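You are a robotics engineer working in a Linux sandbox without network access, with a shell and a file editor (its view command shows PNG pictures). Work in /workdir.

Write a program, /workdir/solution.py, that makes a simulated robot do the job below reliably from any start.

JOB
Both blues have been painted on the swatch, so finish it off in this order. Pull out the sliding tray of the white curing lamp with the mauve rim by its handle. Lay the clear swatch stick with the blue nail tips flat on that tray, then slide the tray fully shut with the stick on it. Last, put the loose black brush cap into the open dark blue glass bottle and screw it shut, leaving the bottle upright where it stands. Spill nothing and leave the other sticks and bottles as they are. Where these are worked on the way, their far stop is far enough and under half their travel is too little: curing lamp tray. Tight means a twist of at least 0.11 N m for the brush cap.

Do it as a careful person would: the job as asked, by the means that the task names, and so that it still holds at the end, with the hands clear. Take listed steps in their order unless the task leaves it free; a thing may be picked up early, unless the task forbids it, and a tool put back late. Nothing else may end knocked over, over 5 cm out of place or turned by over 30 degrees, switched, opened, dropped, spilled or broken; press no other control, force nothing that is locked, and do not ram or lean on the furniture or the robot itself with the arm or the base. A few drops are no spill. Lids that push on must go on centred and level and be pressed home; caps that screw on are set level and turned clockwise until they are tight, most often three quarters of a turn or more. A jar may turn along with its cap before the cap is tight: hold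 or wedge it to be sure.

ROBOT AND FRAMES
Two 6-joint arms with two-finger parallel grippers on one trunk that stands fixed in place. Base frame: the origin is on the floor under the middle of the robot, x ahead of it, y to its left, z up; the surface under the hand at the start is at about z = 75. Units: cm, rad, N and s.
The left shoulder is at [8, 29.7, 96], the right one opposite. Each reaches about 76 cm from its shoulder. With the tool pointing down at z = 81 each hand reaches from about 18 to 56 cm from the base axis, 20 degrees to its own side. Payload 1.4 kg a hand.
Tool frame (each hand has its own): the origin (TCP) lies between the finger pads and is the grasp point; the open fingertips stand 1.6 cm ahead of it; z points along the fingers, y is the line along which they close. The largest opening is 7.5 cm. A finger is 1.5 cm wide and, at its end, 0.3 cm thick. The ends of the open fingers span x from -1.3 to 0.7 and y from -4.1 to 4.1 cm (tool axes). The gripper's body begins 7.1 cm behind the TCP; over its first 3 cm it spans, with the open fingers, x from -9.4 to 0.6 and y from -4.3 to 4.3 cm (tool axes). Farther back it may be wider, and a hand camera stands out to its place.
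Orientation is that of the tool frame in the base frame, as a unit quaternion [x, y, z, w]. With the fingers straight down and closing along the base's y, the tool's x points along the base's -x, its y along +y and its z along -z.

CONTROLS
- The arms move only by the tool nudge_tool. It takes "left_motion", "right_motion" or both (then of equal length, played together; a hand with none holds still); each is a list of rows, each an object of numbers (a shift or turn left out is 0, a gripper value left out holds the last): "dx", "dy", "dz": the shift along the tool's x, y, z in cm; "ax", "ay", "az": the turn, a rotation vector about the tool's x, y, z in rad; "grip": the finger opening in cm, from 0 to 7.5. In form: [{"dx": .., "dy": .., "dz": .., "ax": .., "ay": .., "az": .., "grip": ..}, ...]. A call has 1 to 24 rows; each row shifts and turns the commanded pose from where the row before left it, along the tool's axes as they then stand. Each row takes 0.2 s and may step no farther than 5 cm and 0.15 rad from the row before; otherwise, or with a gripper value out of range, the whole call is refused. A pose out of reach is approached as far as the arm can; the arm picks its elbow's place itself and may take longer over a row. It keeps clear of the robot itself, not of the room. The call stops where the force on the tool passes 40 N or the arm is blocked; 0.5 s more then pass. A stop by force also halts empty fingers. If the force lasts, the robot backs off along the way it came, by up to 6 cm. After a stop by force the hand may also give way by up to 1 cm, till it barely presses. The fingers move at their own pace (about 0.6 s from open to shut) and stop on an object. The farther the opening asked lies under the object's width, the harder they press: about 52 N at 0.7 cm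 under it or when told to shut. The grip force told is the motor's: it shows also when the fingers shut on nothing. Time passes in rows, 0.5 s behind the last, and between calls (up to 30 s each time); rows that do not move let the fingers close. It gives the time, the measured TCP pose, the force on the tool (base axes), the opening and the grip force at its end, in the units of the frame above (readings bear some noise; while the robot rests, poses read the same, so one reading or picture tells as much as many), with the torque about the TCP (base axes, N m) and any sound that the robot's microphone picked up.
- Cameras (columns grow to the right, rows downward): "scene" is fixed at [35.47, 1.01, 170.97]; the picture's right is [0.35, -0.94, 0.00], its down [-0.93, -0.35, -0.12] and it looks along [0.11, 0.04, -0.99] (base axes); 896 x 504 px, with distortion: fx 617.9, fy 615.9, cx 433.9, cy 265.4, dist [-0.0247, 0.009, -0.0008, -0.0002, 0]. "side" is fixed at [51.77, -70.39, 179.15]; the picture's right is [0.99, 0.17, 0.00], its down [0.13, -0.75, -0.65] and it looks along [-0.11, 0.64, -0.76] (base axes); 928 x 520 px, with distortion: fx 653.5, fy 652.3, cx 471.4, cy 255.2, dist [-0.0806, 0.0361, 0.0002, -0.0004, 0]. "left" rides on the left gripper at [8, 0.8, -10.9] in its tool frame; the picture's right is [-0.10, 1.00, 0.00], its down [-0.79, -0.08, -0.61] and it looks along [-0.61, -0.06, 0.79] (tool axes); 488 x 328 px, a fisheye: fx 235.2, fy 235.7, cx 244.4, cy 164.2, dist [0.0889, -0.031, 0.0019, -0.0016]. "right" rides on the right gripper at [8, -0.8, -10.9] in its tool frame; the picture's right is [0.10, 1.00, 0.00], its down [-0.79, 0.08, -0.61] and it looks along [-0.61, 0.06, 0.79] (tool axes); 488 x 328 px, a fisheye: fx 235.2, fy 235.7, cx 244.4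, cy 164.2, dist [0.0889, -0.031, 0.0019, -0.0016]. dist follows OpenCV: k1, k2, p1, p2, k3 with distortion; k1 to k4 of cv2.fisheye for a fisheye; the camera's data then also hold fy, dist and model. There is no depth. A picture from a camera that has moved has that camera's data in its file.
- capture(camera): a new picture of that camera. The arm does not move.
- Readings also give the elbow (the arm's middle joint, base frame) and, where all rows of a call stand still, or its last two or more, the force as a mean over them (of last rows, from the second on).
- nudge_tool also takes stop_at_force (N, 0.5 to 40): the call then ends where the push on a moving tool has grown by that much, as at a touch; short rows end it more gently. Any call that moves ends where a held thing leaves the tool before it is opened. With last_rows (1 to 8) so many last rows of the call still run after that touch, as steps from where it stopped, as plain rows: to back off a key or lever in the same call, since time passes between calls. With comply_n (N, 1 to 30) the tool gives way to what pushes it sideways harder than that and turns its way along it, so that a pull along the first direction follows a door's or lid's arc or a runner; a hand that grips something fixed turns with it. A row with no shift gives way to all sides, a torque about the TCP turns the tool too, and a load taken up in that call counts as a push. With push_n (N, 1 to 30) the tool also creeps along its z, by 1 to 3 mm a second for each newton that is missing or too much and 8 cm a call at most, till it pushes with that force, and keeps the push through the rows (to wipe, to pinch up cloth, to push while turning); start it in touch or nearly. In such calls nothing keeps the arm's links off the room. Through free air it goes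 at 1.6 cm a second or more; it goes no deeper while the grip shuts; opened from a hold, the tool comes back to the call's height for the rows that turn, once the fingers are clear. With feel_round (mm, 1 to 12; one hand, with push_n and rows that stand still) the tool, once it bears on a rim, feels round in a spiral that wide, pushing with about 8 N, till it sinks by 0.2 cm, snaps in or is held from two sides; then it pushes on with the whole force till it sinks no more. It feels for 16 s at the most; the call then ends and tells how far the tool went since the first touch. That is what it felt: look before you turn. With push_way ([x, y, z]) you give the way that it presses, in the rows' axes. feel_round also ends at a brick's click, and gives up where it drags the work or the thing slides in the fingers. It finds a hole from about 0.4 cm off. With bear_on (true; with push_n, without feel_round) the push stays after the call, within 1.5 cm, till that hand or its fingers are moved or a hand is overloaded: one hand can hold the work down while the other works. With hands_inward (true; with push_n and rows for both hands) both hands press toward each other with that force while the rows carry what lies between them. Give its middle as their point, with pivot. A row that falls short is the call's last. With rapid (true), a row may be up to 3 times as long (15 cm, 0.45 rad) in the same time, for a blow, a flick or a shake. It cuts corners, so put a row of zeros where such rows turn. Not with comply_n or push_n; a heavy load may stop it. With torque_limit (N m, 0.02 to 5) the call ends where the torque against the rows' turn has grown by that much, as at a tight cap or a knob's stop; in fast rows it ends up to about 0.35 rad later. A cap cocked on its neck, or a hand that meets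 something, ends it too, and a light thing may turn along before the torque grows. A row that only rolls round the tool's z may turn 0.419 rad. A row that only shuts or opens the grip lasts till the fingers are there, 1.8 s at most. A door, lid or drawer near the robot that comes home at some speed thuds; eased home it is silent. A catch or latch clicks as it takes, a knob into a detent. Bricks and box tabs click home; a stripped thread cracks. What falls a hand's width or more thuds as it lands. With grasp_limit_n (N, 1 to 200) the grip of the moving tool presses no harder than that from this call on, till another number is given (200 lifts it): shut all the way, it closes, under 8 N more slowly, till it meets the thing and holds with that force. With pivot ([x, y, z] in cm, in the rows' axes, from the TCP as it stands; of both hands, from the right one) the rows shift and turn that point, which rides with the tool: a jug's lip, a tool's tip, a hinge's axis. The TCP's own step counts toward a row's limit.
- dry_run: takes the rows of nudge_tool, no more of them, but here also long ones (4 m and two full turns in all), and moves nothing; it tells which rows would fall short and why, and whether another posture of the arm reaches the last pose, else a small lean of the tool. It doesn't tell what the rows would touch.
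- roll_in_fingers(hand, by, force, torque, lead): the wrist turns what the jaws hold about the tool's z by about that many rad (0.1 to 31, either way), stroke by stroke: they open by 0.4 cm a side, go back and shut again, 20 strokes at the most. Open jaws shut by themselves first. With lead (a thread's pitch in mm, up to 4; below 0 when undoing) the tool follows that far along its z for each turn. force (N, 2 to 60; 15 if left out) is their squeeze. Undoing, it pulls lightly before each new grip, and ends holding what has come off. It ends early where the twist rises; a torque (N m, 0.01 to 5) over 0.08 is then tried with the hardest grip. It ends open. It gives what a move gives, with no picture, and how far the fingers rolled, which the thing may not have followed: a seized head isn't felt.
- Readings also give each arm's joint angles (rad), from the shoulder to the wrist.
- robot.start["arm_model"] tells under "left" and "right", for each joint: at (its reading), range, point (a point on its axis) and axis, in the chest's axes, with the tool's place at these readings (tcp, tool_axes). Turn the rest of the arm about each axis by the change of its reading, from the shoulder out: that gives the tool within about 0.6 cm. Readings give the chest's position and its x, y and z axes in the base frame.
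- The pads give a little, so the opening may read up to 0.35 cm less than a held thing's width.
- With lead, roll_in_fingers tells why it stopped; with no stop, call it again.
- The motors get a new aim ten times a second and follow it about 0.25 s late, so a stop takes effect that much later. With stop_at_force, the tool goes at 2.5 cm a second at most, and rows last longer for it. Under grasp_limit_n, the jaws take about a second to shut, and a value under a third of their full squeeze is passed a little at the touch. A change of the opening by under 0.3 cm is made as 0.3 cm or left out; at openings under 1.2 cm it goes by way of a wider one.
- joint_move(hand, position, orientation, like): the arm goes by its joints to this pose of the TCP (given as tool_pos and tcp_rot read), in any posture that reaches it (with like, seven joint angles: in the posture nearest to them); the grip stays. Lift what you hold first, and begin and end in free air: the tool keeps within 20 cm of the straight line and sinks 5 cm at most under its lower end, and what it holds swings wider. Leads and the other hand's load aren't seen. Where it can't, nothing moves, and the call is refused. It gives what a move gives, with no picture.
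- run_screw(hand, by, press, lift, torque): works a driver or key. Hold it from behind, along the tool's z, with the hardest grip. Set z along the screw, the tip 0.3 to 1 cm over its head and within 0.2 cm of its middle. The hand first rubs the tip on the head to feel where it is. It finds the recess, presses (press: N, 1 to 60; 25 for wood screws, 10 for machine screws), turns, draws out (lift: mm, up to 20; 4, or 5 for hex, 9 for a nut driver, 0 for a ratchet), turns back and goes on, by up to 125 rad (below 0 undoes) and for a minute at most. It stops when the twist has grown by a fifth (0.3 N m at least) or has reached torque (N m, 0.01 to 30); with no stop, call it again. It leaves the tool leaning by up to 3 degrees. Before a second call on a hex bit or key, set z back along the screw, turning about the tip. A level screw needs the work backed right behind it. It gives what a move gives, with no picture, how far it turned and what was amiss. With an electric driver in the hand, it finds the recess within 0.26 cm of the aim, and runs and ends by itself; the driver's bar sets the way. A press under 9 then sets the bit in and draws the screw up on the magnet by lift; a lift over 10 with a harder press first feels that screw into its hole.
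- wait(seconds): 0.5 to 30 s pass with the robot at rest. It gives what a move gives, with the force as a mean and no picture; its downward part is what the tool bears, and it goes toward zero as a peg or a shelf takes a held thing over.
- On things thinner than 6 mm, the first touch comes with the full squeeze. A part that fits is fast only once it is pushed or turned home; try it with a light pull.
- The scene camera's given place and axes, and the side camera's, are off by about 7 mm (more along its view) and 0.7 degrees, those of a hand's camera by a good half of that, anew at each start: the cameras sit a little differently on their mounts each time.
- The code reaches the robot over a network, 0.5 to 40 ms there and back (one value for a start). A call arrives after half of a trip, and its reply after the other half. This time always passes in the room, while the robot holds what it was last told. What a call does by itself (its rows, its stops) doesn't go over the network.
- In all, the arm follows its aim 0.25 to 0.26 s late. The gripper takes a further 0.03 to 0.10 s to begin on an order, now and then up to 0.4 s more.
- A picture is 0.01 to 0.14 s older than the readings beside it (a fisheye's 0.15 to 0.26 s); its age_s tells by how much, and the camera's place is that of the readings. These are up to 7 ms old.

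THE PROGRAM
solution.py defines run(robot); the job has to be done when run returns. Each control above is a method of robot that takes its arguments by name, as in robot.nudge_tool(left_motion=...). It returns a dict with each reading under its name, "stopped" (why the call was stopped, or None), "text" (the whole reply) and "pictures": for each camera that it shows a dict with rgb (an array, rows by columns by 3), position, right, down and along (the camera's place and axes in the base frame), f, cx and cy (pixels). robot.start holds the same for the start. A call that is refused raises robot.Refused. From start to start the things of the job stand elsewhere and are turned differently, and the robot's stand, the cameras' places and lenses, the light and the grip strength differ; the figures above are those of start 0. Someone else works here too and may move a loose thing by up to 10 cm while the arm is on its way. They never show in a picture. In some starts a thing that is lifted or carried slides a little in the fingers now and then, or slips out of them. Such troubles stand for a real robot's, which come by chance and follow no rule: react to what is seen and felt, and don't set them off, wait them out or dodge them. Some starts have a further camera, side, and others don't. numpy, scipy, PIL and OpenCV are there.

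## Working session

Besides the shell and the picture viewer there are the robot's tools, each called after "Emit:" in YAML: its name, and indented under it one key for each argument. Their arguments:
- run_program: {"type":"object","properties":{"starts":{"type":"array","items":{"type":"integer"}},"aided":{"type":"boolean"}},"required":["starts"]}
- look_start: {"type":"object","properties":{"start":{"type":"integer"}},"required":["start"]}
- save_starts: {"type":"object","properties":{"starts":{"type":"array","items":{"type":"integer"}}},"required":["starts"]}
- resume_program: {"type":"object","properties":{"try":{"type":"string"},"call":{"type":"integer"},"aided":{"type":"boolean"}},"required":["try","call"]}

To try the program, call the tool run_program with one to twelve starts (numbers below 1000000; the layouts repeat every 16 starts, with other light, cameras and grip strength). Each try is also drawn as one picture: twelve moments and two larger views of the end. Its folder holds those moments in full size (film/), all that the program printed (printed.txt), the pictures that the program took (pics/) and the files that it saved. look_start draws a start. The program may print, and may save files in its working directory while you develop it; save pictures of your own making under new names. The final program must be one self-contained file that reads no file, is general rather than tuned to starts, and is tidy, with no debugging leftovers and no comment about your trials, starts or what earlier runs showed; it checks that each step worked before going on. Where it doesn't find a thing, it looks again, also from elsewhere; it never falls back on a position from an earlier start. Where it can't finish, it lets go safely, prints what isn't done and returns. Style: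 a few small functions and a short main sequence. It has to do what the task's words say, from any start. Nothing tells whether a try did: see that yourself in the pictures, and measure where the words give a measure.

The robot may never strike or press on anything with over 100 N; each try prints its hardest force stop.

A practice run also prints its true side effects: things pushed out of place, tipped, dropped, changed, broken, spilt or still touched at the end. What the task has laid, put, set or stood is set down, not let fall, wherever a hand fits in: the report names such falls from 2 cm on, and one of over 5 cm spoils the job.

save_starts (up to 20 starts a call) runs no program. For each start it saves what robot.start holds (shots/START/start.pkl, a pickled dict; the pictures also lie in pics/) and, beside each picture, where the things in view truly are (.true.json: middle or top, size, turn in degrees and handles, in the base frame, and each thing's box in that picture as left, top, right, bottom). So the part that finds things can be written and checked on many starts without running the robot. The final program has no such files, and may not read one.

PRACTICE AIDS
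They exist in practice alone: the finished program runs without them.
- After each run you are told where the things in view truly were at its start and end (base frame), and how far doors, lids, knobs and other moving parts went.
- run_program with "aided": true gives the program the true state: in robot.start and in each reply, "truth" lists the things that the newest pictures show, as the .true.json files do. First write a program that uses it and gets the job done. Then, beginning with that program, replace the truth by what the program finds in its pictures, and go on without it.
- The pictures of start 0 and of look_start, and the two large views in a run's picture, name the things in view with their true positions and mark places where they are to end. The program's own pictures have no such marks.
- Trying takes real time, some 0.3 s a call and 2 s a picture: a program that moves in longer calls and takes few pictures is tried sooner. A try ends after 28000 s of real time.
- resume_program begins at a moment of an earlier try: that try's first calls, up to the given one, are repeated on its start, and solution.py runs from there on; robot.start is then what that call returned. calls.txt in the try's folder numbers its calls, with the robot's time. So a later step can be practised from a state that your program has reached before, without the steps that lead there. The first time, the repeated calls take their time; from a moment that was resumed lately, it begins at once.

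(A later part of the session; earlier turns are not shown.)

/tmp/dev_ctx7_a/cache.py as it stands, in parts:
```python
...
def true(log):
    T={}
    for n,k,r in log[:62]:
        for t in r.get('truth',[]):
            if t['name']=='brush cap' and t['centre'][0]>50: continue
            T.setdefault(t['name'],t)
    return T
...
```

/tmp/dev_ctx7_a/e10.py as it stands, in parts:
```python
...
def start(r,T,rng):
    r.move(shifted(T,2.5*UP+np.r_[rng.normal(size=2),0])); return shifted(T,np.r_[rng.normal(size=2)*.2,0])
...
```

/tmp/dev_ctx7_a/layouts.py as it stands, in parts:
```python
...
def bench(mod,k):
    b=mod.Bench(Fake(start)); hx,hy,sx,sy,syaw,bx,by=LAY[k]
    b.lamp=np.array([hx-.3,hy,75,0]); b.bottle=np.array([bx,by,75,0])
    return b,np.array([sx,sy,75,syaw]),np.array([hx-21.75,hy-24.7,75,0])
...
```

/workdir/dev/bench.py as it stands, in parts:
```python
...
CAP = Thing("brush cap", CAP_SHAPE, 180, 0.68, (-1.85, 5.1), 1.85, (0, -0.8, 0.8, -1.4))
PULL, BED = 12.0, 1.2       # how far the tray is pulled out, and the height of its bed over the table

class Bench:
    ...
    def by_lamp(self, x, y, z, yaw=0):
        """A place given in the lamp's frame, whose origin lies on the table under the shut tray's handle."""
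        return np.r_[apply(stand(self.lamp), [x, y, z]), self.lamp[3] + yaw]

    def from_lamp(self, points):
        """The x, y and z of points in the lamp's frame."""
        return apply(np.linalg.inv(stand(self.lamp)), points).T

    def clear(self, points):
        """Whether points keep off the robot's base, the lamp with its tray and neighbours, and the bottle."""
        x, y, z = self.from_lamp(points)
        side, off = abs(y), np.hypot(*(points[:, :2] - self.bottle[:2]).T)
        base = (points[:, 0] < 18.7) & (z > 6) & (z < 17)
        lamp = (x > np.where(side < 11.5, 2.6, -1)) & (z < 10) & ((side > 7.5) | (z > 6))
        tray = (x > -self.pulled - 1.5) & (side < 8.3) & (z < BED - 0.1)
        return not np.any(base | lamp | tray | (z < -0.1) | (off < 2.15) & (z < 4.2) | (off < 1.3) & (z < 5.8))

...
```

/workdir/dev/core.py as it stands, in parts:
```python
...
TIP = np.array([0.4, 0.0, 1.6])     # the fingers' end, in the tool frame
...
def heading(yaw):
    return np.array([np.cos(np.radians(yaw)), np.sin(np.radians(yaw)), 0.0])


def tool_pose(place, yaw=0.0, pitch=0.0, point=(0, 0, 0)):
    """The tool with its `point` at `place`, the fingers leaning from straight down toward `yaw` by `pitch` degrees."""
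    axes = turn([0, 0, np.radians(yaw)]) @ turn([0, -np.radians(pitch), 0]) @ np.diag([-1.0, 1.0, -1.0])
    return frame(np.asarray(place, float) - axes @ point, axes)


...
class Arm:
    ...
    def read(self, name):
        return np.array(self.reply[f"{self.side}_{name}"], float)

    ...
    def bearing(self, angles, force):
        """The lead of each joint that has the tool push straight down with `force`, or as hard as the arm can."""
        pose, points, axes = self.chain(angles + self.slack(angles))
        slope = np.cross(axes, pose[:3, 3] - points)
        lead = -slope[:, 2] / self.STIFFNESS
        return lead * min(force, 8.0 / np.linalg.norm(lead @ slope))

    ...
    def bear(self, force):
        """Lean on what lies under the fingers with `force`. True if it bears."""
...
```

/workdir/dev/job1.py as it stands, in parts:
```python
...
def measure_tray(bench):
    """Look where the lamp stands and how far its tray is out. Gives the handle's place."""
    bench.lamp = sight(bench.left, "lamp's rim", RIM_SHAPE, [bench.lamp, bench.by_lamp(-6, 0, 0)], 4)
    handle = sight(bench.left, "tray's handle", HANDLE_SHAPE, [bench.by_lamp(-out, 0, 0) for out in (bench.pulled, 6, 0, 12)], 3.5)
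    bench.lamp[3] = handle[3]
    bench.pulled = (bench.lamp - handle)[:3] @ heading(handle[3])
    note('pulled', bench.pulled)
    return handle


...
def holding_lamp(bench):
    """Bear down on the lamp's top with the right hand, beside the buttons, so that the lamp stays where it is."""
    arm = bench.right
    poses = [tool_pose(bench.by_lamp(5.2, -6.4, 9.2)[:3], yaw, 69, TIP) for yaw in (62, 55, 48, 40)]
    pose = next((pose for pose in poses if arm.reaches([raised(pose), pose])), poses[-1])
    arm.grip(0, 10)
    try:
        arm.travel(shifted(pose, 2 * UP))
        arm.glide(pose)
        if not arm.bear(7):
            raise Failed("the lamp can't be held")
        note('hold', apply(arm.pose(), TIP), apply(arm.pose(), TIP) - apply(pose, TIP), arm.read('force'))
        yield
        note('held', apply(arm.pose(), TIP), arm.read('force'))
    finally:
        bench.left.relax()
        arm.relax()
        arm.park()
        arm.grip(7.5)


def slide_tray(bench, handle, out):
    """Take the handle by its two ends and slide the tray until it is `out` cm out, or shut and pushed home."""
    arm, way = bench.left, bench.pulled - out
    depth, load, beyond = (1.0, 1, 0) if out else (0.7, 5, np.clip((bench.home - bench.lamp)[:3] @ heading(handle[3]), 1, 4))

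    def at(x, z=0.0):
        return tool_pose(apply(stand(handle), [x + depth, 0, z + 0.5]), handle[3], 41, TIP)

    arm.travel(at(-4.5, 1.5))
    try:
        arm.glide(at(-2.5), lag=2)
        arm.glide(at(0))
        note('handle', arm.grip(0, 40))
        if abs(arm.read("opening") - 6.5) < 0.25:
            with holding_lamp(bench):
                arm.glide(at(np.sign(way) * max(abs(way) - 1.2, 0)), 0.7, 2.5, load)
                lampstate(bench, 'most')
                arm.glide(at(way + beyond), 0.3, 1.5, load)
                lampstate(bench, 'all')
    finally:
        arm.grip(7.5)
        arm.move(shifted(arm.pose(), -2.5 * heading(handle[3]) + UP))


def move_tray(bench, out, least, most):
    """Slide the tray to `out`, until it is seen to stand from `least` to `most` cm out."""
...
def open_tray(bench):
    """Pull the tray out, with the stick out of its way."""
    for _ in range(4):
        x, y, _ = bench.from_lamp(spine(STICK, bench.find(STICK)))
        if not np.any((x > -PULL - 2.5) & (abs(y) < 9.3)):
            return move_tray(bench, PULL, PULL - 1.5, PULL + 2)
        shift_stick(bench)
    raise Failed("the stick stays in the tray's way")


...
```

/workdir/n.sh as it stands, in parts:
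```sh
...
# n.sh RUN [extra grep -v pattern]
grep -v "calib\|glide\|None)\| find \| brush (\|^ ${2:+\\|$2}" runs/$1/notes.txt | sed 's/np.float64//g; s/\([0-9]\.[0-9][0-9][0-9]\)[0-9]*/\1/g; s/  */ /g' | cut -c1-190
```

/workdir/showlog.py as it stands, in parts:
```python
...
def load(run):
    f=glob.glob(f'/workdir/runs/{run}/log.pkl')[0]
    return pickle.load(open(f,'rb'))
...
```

```bash
cd /workdir && grep "glide" runs/032_start37/notes.txt | sed 's/  */ /g' | awk '$1>=96 && $1<=119 || $1>=165 && $1<=173 || $1>=375 && $1<=409' | cut -c1-120; echo; grep "glide" runs/032_start40/notes.txt | sed 's/  */ /g' | awk '$1>=96 && $1<=119' | cut -c1-120; ls runs/032_start37 runs/032_start37/film
```

```text
97 glide [ 6.1 -1.45 1.37] [13.6 -6.4 -4.3]
98 glide [ 9.83 -1.24 5.95] [12.2 -5.4 -2.7]
99 glide [ 7.84 -0.18 4.89] [1.3 2.8 0.1]
100 glide [4.09 0.76 3.49] [13.5 -5.6 0.4]
101 glide [5.82 1.26 1.82] [ 9.5 -3.1 0.2]
102 glide [3.73 1.55 1.15] [10.9 -4.3 0.5]
103 glide [2.77 1.12 0.8 ] [11. -4.3 0.4]
104 glide [1.7 1.1 0.68] [11. -3.9 1.2]
105 glide [ 2.25 1.59 -0.2 ] [ 9.3 -2.4 -0.2]
106 glide [1.77 1.74 1.11] [ 9.5 -2.2 0.1]
107 glide [2.91 1.64 1.53] [ 8.6 -1.9 1. ]
108 glide [2.53 1.46 0.33] [ 8.4 -1.1 0.6]
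109 glide [1.78 1.71 0.4 ] [ 9.9 -3.6 0.6]
110 glide [0.92 1.53 0.27] [ 9.6 -1.9 0.1]
111 glide [2.75 1.51 1.51] [11.1 -4.2 0.2]
112 glide [1.18 1.36 0.53] [ 8.1 -1.1 -0.3]
114 glide [-0.19 1.41 0.94] [ 9.1 -0.6 -1. ]
115 glide [2.12 1.34 2.02] [1.6 4.1 1.2]
116 glide [2.03 1.15 0.45] [ 8.7 -1.5 -0.1]
117 glide [0.57 1.49 0.99] [7.3 0.1 0.2]
118 glide [1.88 1.26 1.11] [ 9.9 -2.6 0.4]
165 glide [ 7.02 -1.29 0.78] [ 8.4 -4.4 -5. ]
166 glide [ 8.92 -0.4 6.29] [ 6.9 -2.3 -2. ]
168 glide [ 6.57 -0.26 5.47] [ 8.9 -3.4 -0.3]
169 glide [ 4.22 -0.92 2.88] [ 7.4 -3.3 0.2]
170 glide [ 4.12 -0.61 1.63] [ 6.9 -1. 0.5]
171 glide [ 3.57 -0.59 1.1 ] [ 9.5 -4.4 -0.1]
172 glide [ 1.89 -0.13 1.28] [ 7.5 -2.4 0.5]
376 glide [-5.58 -0.54 3.87] [-7. 1.8 5.9]
377 glide [-3.76 -0.68 0.04] [-10.1 4.9 5.3]
378 glide [-2.77 0.01 -0.39] [-9.3 3.4 6.4]
379 glide [-2.91 -0.44 -1.31] [-8.9 1.8 5.3]
380 glide [-1.49 -0.46 -0.58] [-8.9 2.7 4.1]
381 glide [-1.58 -0.56 0.81] [-9.1 4. 5.2]
382 glide [-2.82 -0.4 0.21] [-9.8 3. 3.9]
383 glide [ 0.39 -0.53 1.31] [-8.8 1.9 5.4]
384 glide [-0.13 -1.02 0.15] [-8.1 1.5 5.9]
385 glide [-1.21 -0.79 -0.91] [-8.1 1.8 5.1]
386 glide [-1.86 -0.91 -0.37] [-8.9 1.3 3.6]
387 glide [ 0.38 -1.05 1.63] [-9.9 2. 4.6]
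388 glide [-0.96 -1.27 1.2 ] [-8.7 1.5 5.2]
389 glide [-1. -1.21 0.06] [-13.1 3.3 5.5]
391 glide [-1.57 -1.33 0.15] [-9.2 1.5 4.5]
392 glide [-0.8 -1.3 0.65] [-8.6 1.2 4.7]
393 glide [-0.71 -1.38 0.68] [-7.4 1.3 5.3]
394 glide [-1.21 -1.37 0.17] [-8.9 1.2 4.3]
395 glide [ 0.67 -1.36 1.08] [-6.2 -1.1 3.8]
396 glide [-1.21 -1.25 1.84] [-13.5 4.2 6.7]
397 glide [-2.4 -1.44 -0.86] [-10.1 0.9 3.8]
398 glide [-2.17 -1.07 1.34] [-11.4 2.2 5.6]
399 glide [-1.29 -0.84 0.02] [-9.5 0.6 6.2]
400 glide [-1.11 -0.53 -1.2 ] [-11.7 3.2 6.9]
401 glide [-3.58 -0.72 -2.06] [-8.6 0.7 5.5]
402 glide [ 0.53 -0.65 -1.37] [-10.5 2.6 4.4]
403 glide [-2.02 -0.76 0.41] [-14.9 5.5 5.3]
404 glide [-0.19 -1.68 0.06] [-16.6 6.7 6.1]
405 glide [ 3.05 -0.17 -0.94] [-10.9 3.2 6.3]
406 glide [ 2.65 -0.35 -1.22] [-7.5 3.1 1.3]
407 glide [1.09 0.14 4.24] [-9.2 2.3 3.3]
408 glide [ 3.4 -1.54 3.11] [-12.9 5.8 4.9]

97 glide [ 4.9 -2.27 -0.46] [10.8 -3.8 -3.7]
98 glide [ 6.81 -1.29 4.53] [ 2.8 -0.7 -1.8]
99 glide [ 5.02 -1.83 4.48] [ 2.2 1. -2. ]
100 glide [ 5.1 -2.04 4.77] [10.8 -4.2 1.5]
101 glide [ 2.86 -0.1 1.07] [ 8.3 -4. 0.1]
102 glide [ 0.56 -0.84 1.57] [10.2 -5.6 -0.2]
103 glide [ 2.34 -0.5 1.25] [ 7.3 -3.7 -0.4]
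104 glide [ 2.32 -0.48 1.41] [ 2.9 -0.6 0.5]
105 glide [ 1.8 -0.18 1.33] [ 8.1 -3.3 -0.1]
106 glide [2.27 0.27 1.58] [ 6.3 -3.9 -1. ]
107 glide [ 2.64 -0.27 2.41] [ 5.1 -2.6 -0.6]
108 glide [ 3.61 -0.39 2.67] [ 8.5 -3.7 -0.7]
109 glide [ 3.39 -0.13 2.29] [ 5.6 -2. -0.3]
110 glide [ 1.95 -0.26 1.92] [ 6.1 -2.5 0.1]
111 glide [2.91 0.16 1.46] [ 5.7 -2.3 0.6]
112 glide [3.09 0.81 1.12] [ 8.4 -4. 0.1]
114 glide [3.19 0.8 0.69] [ 6.8 -2.4 0.4]
115 glide [2.39 0.78 1.04] [ 6.3 -1.8 -0.8]
116 glide [2. 1.09 1.66] [ 5.1 -2.2 2.7]
117 glide [-1.36 1.96 -1.62] [ 3. -0.1 -0.4]
118 glide [1.53 1.4 1.65] [ 4.7 -1.2 3.8]
runs/032_start37:
calls.txt
film
film.png
log.pkl
notes.txt
pics
printed.txt
solution.py

runs/032_start37/film:
00_0s.png
01_47s.png
02_85s.png
03_163s.png
04_217s.png
05_304s.png
06_385s.png
07_493s.png
08_536s.png
09_634s.png
10_742s.png
11_848s.png
```

```bash
cd /workdir && cat showlog.py && ls runs/032_start37/pics | head -40 && python3 -c "
import json
t=json.load(open('shots/0/pics/000_scene.true.json'))
t=t if isinstance(t,list) else t.get('things',t)
for x in t: print({k:v for k,v in x.items() if k!='box'})
" | cut -c1-330; python3 -c "
import pickle,numpy as np
s=pickle.load(open('shots/0/start.pkl','rb'))
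print(np.round(np.degrees(s['arm_model']['right']['range'])))"
```

```text
import sys,pickle,glob
from geo import *
def load(run):
    f=glob.glob(f'/workdir/runs/{run}/log.pkl')[0]
    return pickle.load(open(f,'rb'))
def pics(log,cams=('left','right')):
    return [(i,c,p) for i,(n,k,r) in enumerate(log) if n=='capture' for c,p in r['pictures'].items() if c in cams]
def label(im,t):
    im=im.copy(); cv2.putText(im,str(t),(5,20),0,.6,(255,255,0),2); return im
if __name__=='__main__':
    log=load(sys.argv[1]); cams=sys.argv[2].split(','); sc=float(sys.argv[3]); n=int(sys.argv[4])
    P=pics(log,cams)
    if len(sys.argv)>5: P=eval('P['+sys.argv[5]+']')
    sz=P[0][2]['rgb'].shape
    save('/tmp/a.png',grid([label(cv2.resize(p['rgb'],(int(sz[1]*sc),int(sz[0]*sc)),interpolation=cv2.INTER_CUBIC),f'{i} {c}') for i,c,p in P],n))
000_left.json
000_left.png
000_right.json
000_right.png
000_scene.json
000_scene.png
000_side.json
000_side.png
008_scene.json
008_scene.png
012_right.json
012_right.png
015_right.json
015_right.png
019_right.json
019_right.png
023_right.json
023_right.png
027_right.json
027_right.png
031_right.json
031_right.png
041_left.json
041_left.png
045_left.json
045_left.png
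049_left.json
049_left.png
053_left.json
053_left.png
058_left.json
058_left.png
062_left.json
062_left.png
074_scene.json
074_scene.png
080_left.json
080_left.png
085_left.json
085_left.png
{'name': 'curing lamp tray', 'centre': [70.7, 14.5, 76.2], 'handles': [[61.8, 14.5, 76.5]], 'moves': 'slides', 'axis': [-1.0, 0.0, 0.0], 'now': 0.0, 'shut_open': [0.0, 12.5]}
{'name': 'blue swatch stick', 'centre': [45.8, 19.4, 75.2], 'size': [12.6, 1.2, 0.4], 'yaw': -151.0, 'tilt': 0, 'foot_top_z': [75.0, 75.4]}
{'name': 'curing lamp bed', 'top': [72.0, 14.5, 76.2], 'size': [15.0, 14.4], 'yaw': -90.0}
{'name': 'blue polish bottle', 'centre': [46.3, 1.4, 77.6], 'size': [3.3, 3.3, 5.2], 'yaw': -166.0, 'tilt': 0, 'foot_top_z': [75.0, 80.2]}
{'name': 'brush cap', 'centre': [41.7, -10.2, 75.9], 'size': [1.9, 1.9, 7.0], 'yaw': -90.0, 'tilt': 91, 'foot_top_z': [74.7, 77.1]}
{'name': 'practice tip stick', 'centre': [51.3, 40.3, 75.2], 'size': [10.6, 1.2, 0.4], 'yaw': -90.0, 'tilt': 0, 'foot_top_z': [75.0, 75.4]}
{'name': 'practice tip stick', 'centre': [54.4, 40.2, 75.2], 'size': [10.6, 1.2, 0.4], 'yaw': -92.0, 'tilt': 0, 'foot_top_z': [75.0, 75.4]}
{'name': 'practice tip stick', 'centre': [57.5, 39.0, 75.2], 'size': [10.6, 1.2, 0.4], 'yaw': -89.0, 'tilt': 0, 'foot_top_z': [75.0, 75.4]}
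{'name': 'thirty second button', 'centre': [67.5, 18.1, 84.3], 'handles': [[67.5, 18.1, 84.5]], 'moves': 'slides', 'axis': [0.0, 0.0, -1.0], 'now': -0.0, 'shut_open': [0.0, 0.2]}
{'name': 'sixty second button', 'centre': [67.5, 14.5, 84.3], 'handles': [[67.5, 14.5, 84.5]], 'moves': 'slides', 'axis': [0.0, 0.0, -1.0], 'now': -0.0, 'shut_open': [0.0, 0.2]}
{'name': 'dryer fan', 'centre': [67.6, 37.5, 83.2], 'moves': 'turns', 'axis': [0.0, 0.0, 1.0], 'pivot': [67.6, 37.5, 83.2], 'now': -0.0, 'shut_open': [0.0, 360.0]}
{'name': 'ninety-nine second button', 'centre': [67.5, 10.9, 84.3], 'handles': [[67.5, 10.9, 84.5]], 'moves': 'slides', 'axis': [0.0, 0.0, -1.0], 'now': -0.0, 'shut_open': [0.0, 0.2]}
{'name': 'yellow swatch stick', 'centre': [59.5, -2.4, 75.3], 'size': [12.6, 1.2, 0.4], 'yaw': 179.0, 'tilt': 0, 'foot_top_z': [75.1, 75.5]}
{'name': 'nail dryer', 'centre': [68.0, 37.5, 79.9], 'size': [15.0, 12.5, 9.8], 'yaw': -90.0, 'tilt': 0, 'foot_top_z': [75.0, 84.8]}
{'name': 'brush cap', 'centre': [57.8, -22.4, 76.0], 'size': [1.9, 1.9, 7.0], 'yaw': -47.0, 'tilt': 91, 'foot_top_z': [74.8, 77.3]}
{'name': 'green swatch stick', 'centre': [58.1, -26.3, 75.3], 'size': [12.6, 1.2, 0.4], 'yaw': -177.0, 'tilt': 0, 'foot_top_z': [75.1, 75.5]}
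[[-148.  173.]
 [ -88.  118.]
 [   0.    0.]
 [   2.  175.]
 [ -88.   88.]
 [   2.  178.]
 [-118.  118.]]
```

View /workdir/runs/032_start37/film/02_85s.png

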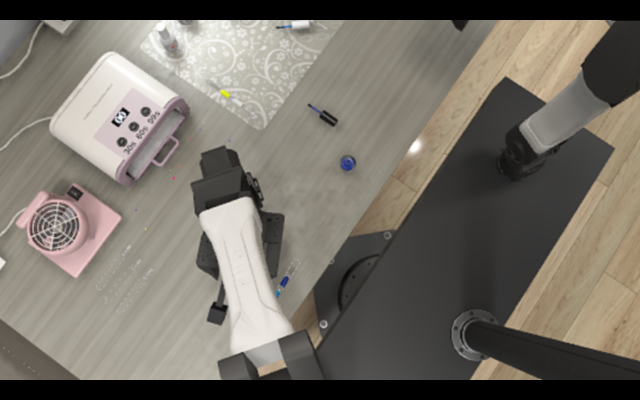

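```bash
cd /workdir && python3 -c "
import cv2,numpy as np,glob
f=sorted(glob.glob('runs/032_start37/pics/*_left.png'))
print(f[6:14])
ims=[cv2.resize(cv2.imread(x),None,fx=1.6,fy=1.6,interpolation=cv2.INTER_CUBIC) for x in (f[7],f[9])]
cv2.imwrite('/tmp/a.png',np.hstack(ims))"
```

```text
['runs/032_start37/pics/062_left.png', 'runs/032_start37/pics/080_left.png', 'runs/032_start37/pics/085_left.png', 'runs/032_start37/pics/154_left.png', 'runs/032_start37/pics/160_left.png', 'runs/032_start37/pics/212_left.png', 'runs/032_start37/pics/217_left.png', 'runs/032_start37/pics/268_left.png']
```

View /tmp/a.png

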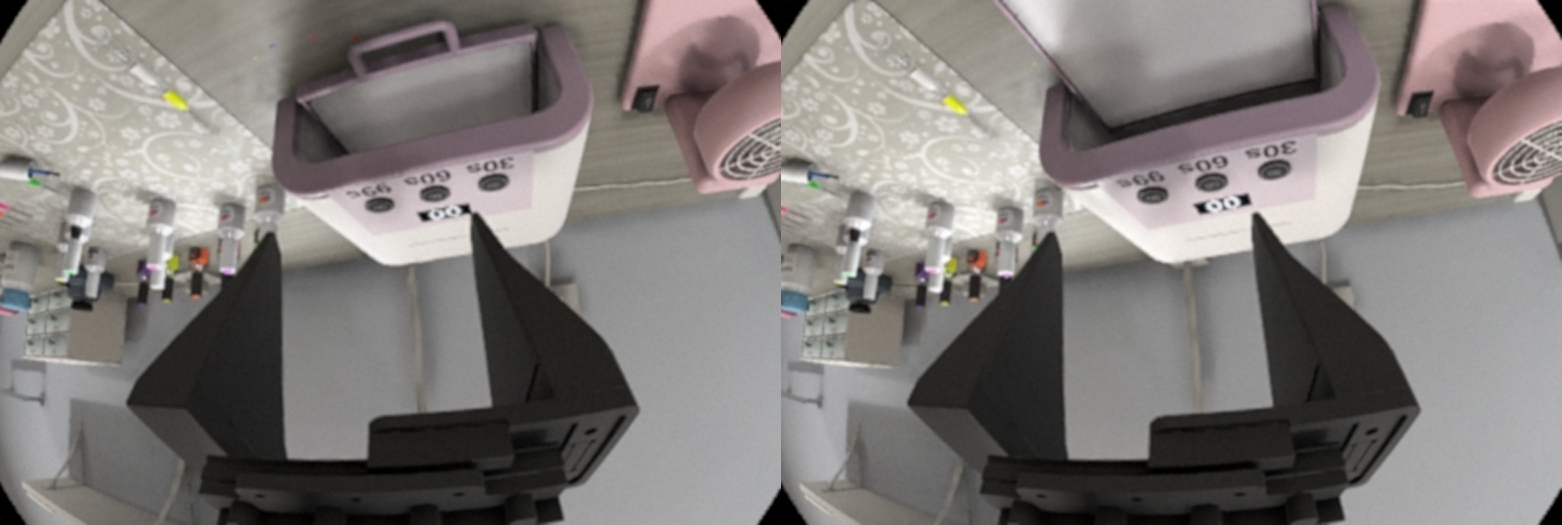

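```bash
cd /workdir && cp -r dev /tmp/dev_ctx8_a && python3 - <<'E'
import re
p='dev/job1.py'; s=open(p).read()
s=s.replace('''[bench.lamp, bench.by_lamp(-6, 0, 0)], 4)''','''[bench.lamp, bench.by_lamp(-6, 0, 0)], 6)''')
s=s.replace('''    poses = [tool_pose(bench.by_lamp(5.2, -6.4, 9.2)[:3], yaw, 69, TIP) for yaw in (62, 55, 48, 40)]''','''    poses = [tool_pose(bench.by_lamp(5.2 + bench.dragged(), -6.4, 9.2)[:3], yaw, 69, TIP) for yaw in (62, 55, 48, 40)]''')
s=s.replace('''    depth, load, beyond = (1.0, 1, 0) if out else (0.7, 5, np.clip((bench.home - bench.lamp)[:3] @ heading(handle[3]), 1, 4))''','''    depth, load, beyond = (1.0, 5, -0.3) if out else (0.7, 5, max(bench.dragged(), 1))''')
s=s.replace("return move_tray(bench, PULL, PULL - 1.5, PULL + 2)","return move_tray(bench, PULL, PULL - 1.7, PULL + 2)")
open(p,'w').write(s)
p='dev/bench.py'; s=open(p).read()
s=s.replace('''PULL, BED = 12.0, 1.2       # how far the tray is pulled out, and the height of its bed over the table''','''PULL, BED = 12.4, 1.2       # the tray's travel, and the height of its bed over the table''')
s=s.replace('''    def clear(self, points):''','''    def dragged(self):
        """How far the lamp has come along with its tray."""
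        return np.clip(self.from_lamp(self.home[:3])[0], 0, 5)

    def clear(self, points):''')
open(p,'w').write(s)
p='dev/core.py'; s=open(p).read()
s=s.replace("8.0 / np.linalg.norm(lead @ slope)","8.8 / np.linalg.norm(lead @ slope)")
open(p,'w').write(s)
p='dev/job1.py'; s=open(p).read()
s=s.replace("arm.bear(7)","arm.bear(9)")
open(p,'w').write(s)
E
cat > s.sh <<'E'
#!/bin/bash
# s.sh RUNPREFIX : one short summary for each start
cd /workdir
for d in runs/$1_start*; do python3 - $d <<'P'
import sys,re,numpy as np
d=sys.argv[1]; L=[re.sub(r' +',' ',l.replace('np.float64','').strip()) for l in open(d+'/notes.txt')]
num=lambda l:[float(x) for x in re.findall(r'-?\d+\.?\d*(?:e-?\d+)?',l)]
out=[];F=[];hold=False
for l in L:
    w=l.split(' ',1)
    if len(w)<2: continue
    t=w[1]
    if t.startswith('hold ['): hold=True;F=[]
    elif t.startswith('held ['): hold=False; out.append('F%.1f/%.1f'%(np.median([f[0] for f in F]),np.median([f[2] for f in F])) if F else 'F-')
    elif t.startswith('glide') and hold: F.append(num(t)[3:6])
    elif t.startswith('LAMP all'): n=num(t); out.append('tray %.1f lamp %.1f'%(n[0],n[0]+n[1]))
    elif t.startswith('pulled'): out.append('p%.2f'%num(t)[0])
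    elif t.startswith('STEP'): out.append('|'+w[0])
    elif t.startswith('took'): out.append('took%.2f'%num(t)[0])
    elif t.startswith('STOP'): out.append('STOP'+w[0]+':'+('left tool' if 'left the tool' in t else t[16:70]))
    elif t.startswith('FAILED'): out.append(w[0]+t)
    elif t.startswith('depth'): out.append('d%.1f'%num(t)[0])
    elif t.startswith('miss'): out.append('m')
    elif t.startswith('on bed'): out.append('bed%.2f'%num(t)[0])
    elif t.startswith('wound'): out.append('%.2f'%np.mean(num(t)[-3:]))
    elif t.startswith('KEY heard'): out.append(w[0]+t[9:])
    elif t.startswith('short'): out.append('short'+w[0])
    elif t.startswith('TRUE end'): out.append(t[5:])
print(d[5:],'L%d'%(int(d.split('start')[1].split('_')[0])%16),' '.join(out))
P
done
E
chmod +x s.sh; ./s.sh 032 | cut -c1-700; ./b.sh core calib see bench job1 job2 main
```

```text
032_start35 L3 |0 3FAILED survey the left arm can't reach there 7FAILED survey the left arm can't reach there 11FAILED survey the left arm can't reach there 15FAILED survey the left arm can't reach there 19FAILED park the left arm can't reach there 23FAILED park the left arm can't reach there 27FAILED park the left arm can't reach there 31FAILED park the left arm can't reach there end cap [41.7, -10.2, 75.9] 77.1 91 -90.0 bottle [39.4, -16.6, 77.6] 0 -28.0
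032_start37 L5 |0 |52 p-0.21 tray 9.7 lamp 59.8 F9.5/0.2 p9.42 tray 10.4 lamp 58.3 F7.5/-0.1 p10.13 tray 10.8 lamp 57.4 F7.2/0.1 p10.49 tray 10.9 lamp 56.5 F6.7/-0.7 287FAILED open_tray the tray doesn't slide all the way p10.64 |305 took0.97 bed0.80 |338 p10.46 tray -0.0 lamp 60.4 F-9.2/5.2 p-0.96 |427 took1.76 m m d4.9 |501 0.05 0.04 0.03 0.09 0.07 0.08 0.06 0.05 0.06 0.18 0.31 0.37 end cap [32.0, -13.8, 79.2] 82.7 0 -26.0 bottle [32.0, -13.8, 77.6] 0 -53.0
032_start40 L8 |0 |52 p-0.21 tray 11.6 lamp 56.5 F6.3/-0.2 p11.33 |137 took0.99 STOP166:left tool took0.99 STOP199:left tool took0.96 STOP233:left tool 257FAILED lay_stick the hand can't get at the swatch stick 272FAILED lay_stick the hand can't get at the swatch stick took0.96 STOP302:left tool took0.96 STOP335:left tool STOP367:left tool took0.00 took0.96 STOP401:left tool took0.99 STOP434:left tool took0.99 STOP467:left tool 471FAILED lay_stick the stick doesn't get onto the tray took0.99 STOP501:left tool took0.99 STOP535:left tool took0.96 bed0.88 |572 p11.21 631 thud tray -0.0 lamp 56.6 F-7.7/4.7 p-0.13 |652 took1.77 STOP689:left tool took1.77 took1.74 m m d4.8 |806 0.04 0.04 0.06 0.06
032_start45 L13 |0 |52 took0.98 STOP81:left tool took0.98 p-0.25 tray 9.8 lamp 59.8 F7.6/0.2 p9.50 tray 11.7 lamp 59.4 F5.8/-0.3 p11.37 |265 took0.98 bed0.83 |298 p11.24 357 thud tray -0.0 lamp 61.0 F-8.7/5.2 p-0.29 |383 410FAILED seat_cap the hand can't get at the brush cap 438FAILED seat_cap the hand can't get at the brush cap 466FAILED seat_cap the hand can't get at the brush cap 494FAILED seat_cap the hand can't get at the brush cap end cap [41.7, -15.2, 75.9] 77.1 91 -90.0 bottle [37.5, -18.3, 77.6] 0 55.0
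```

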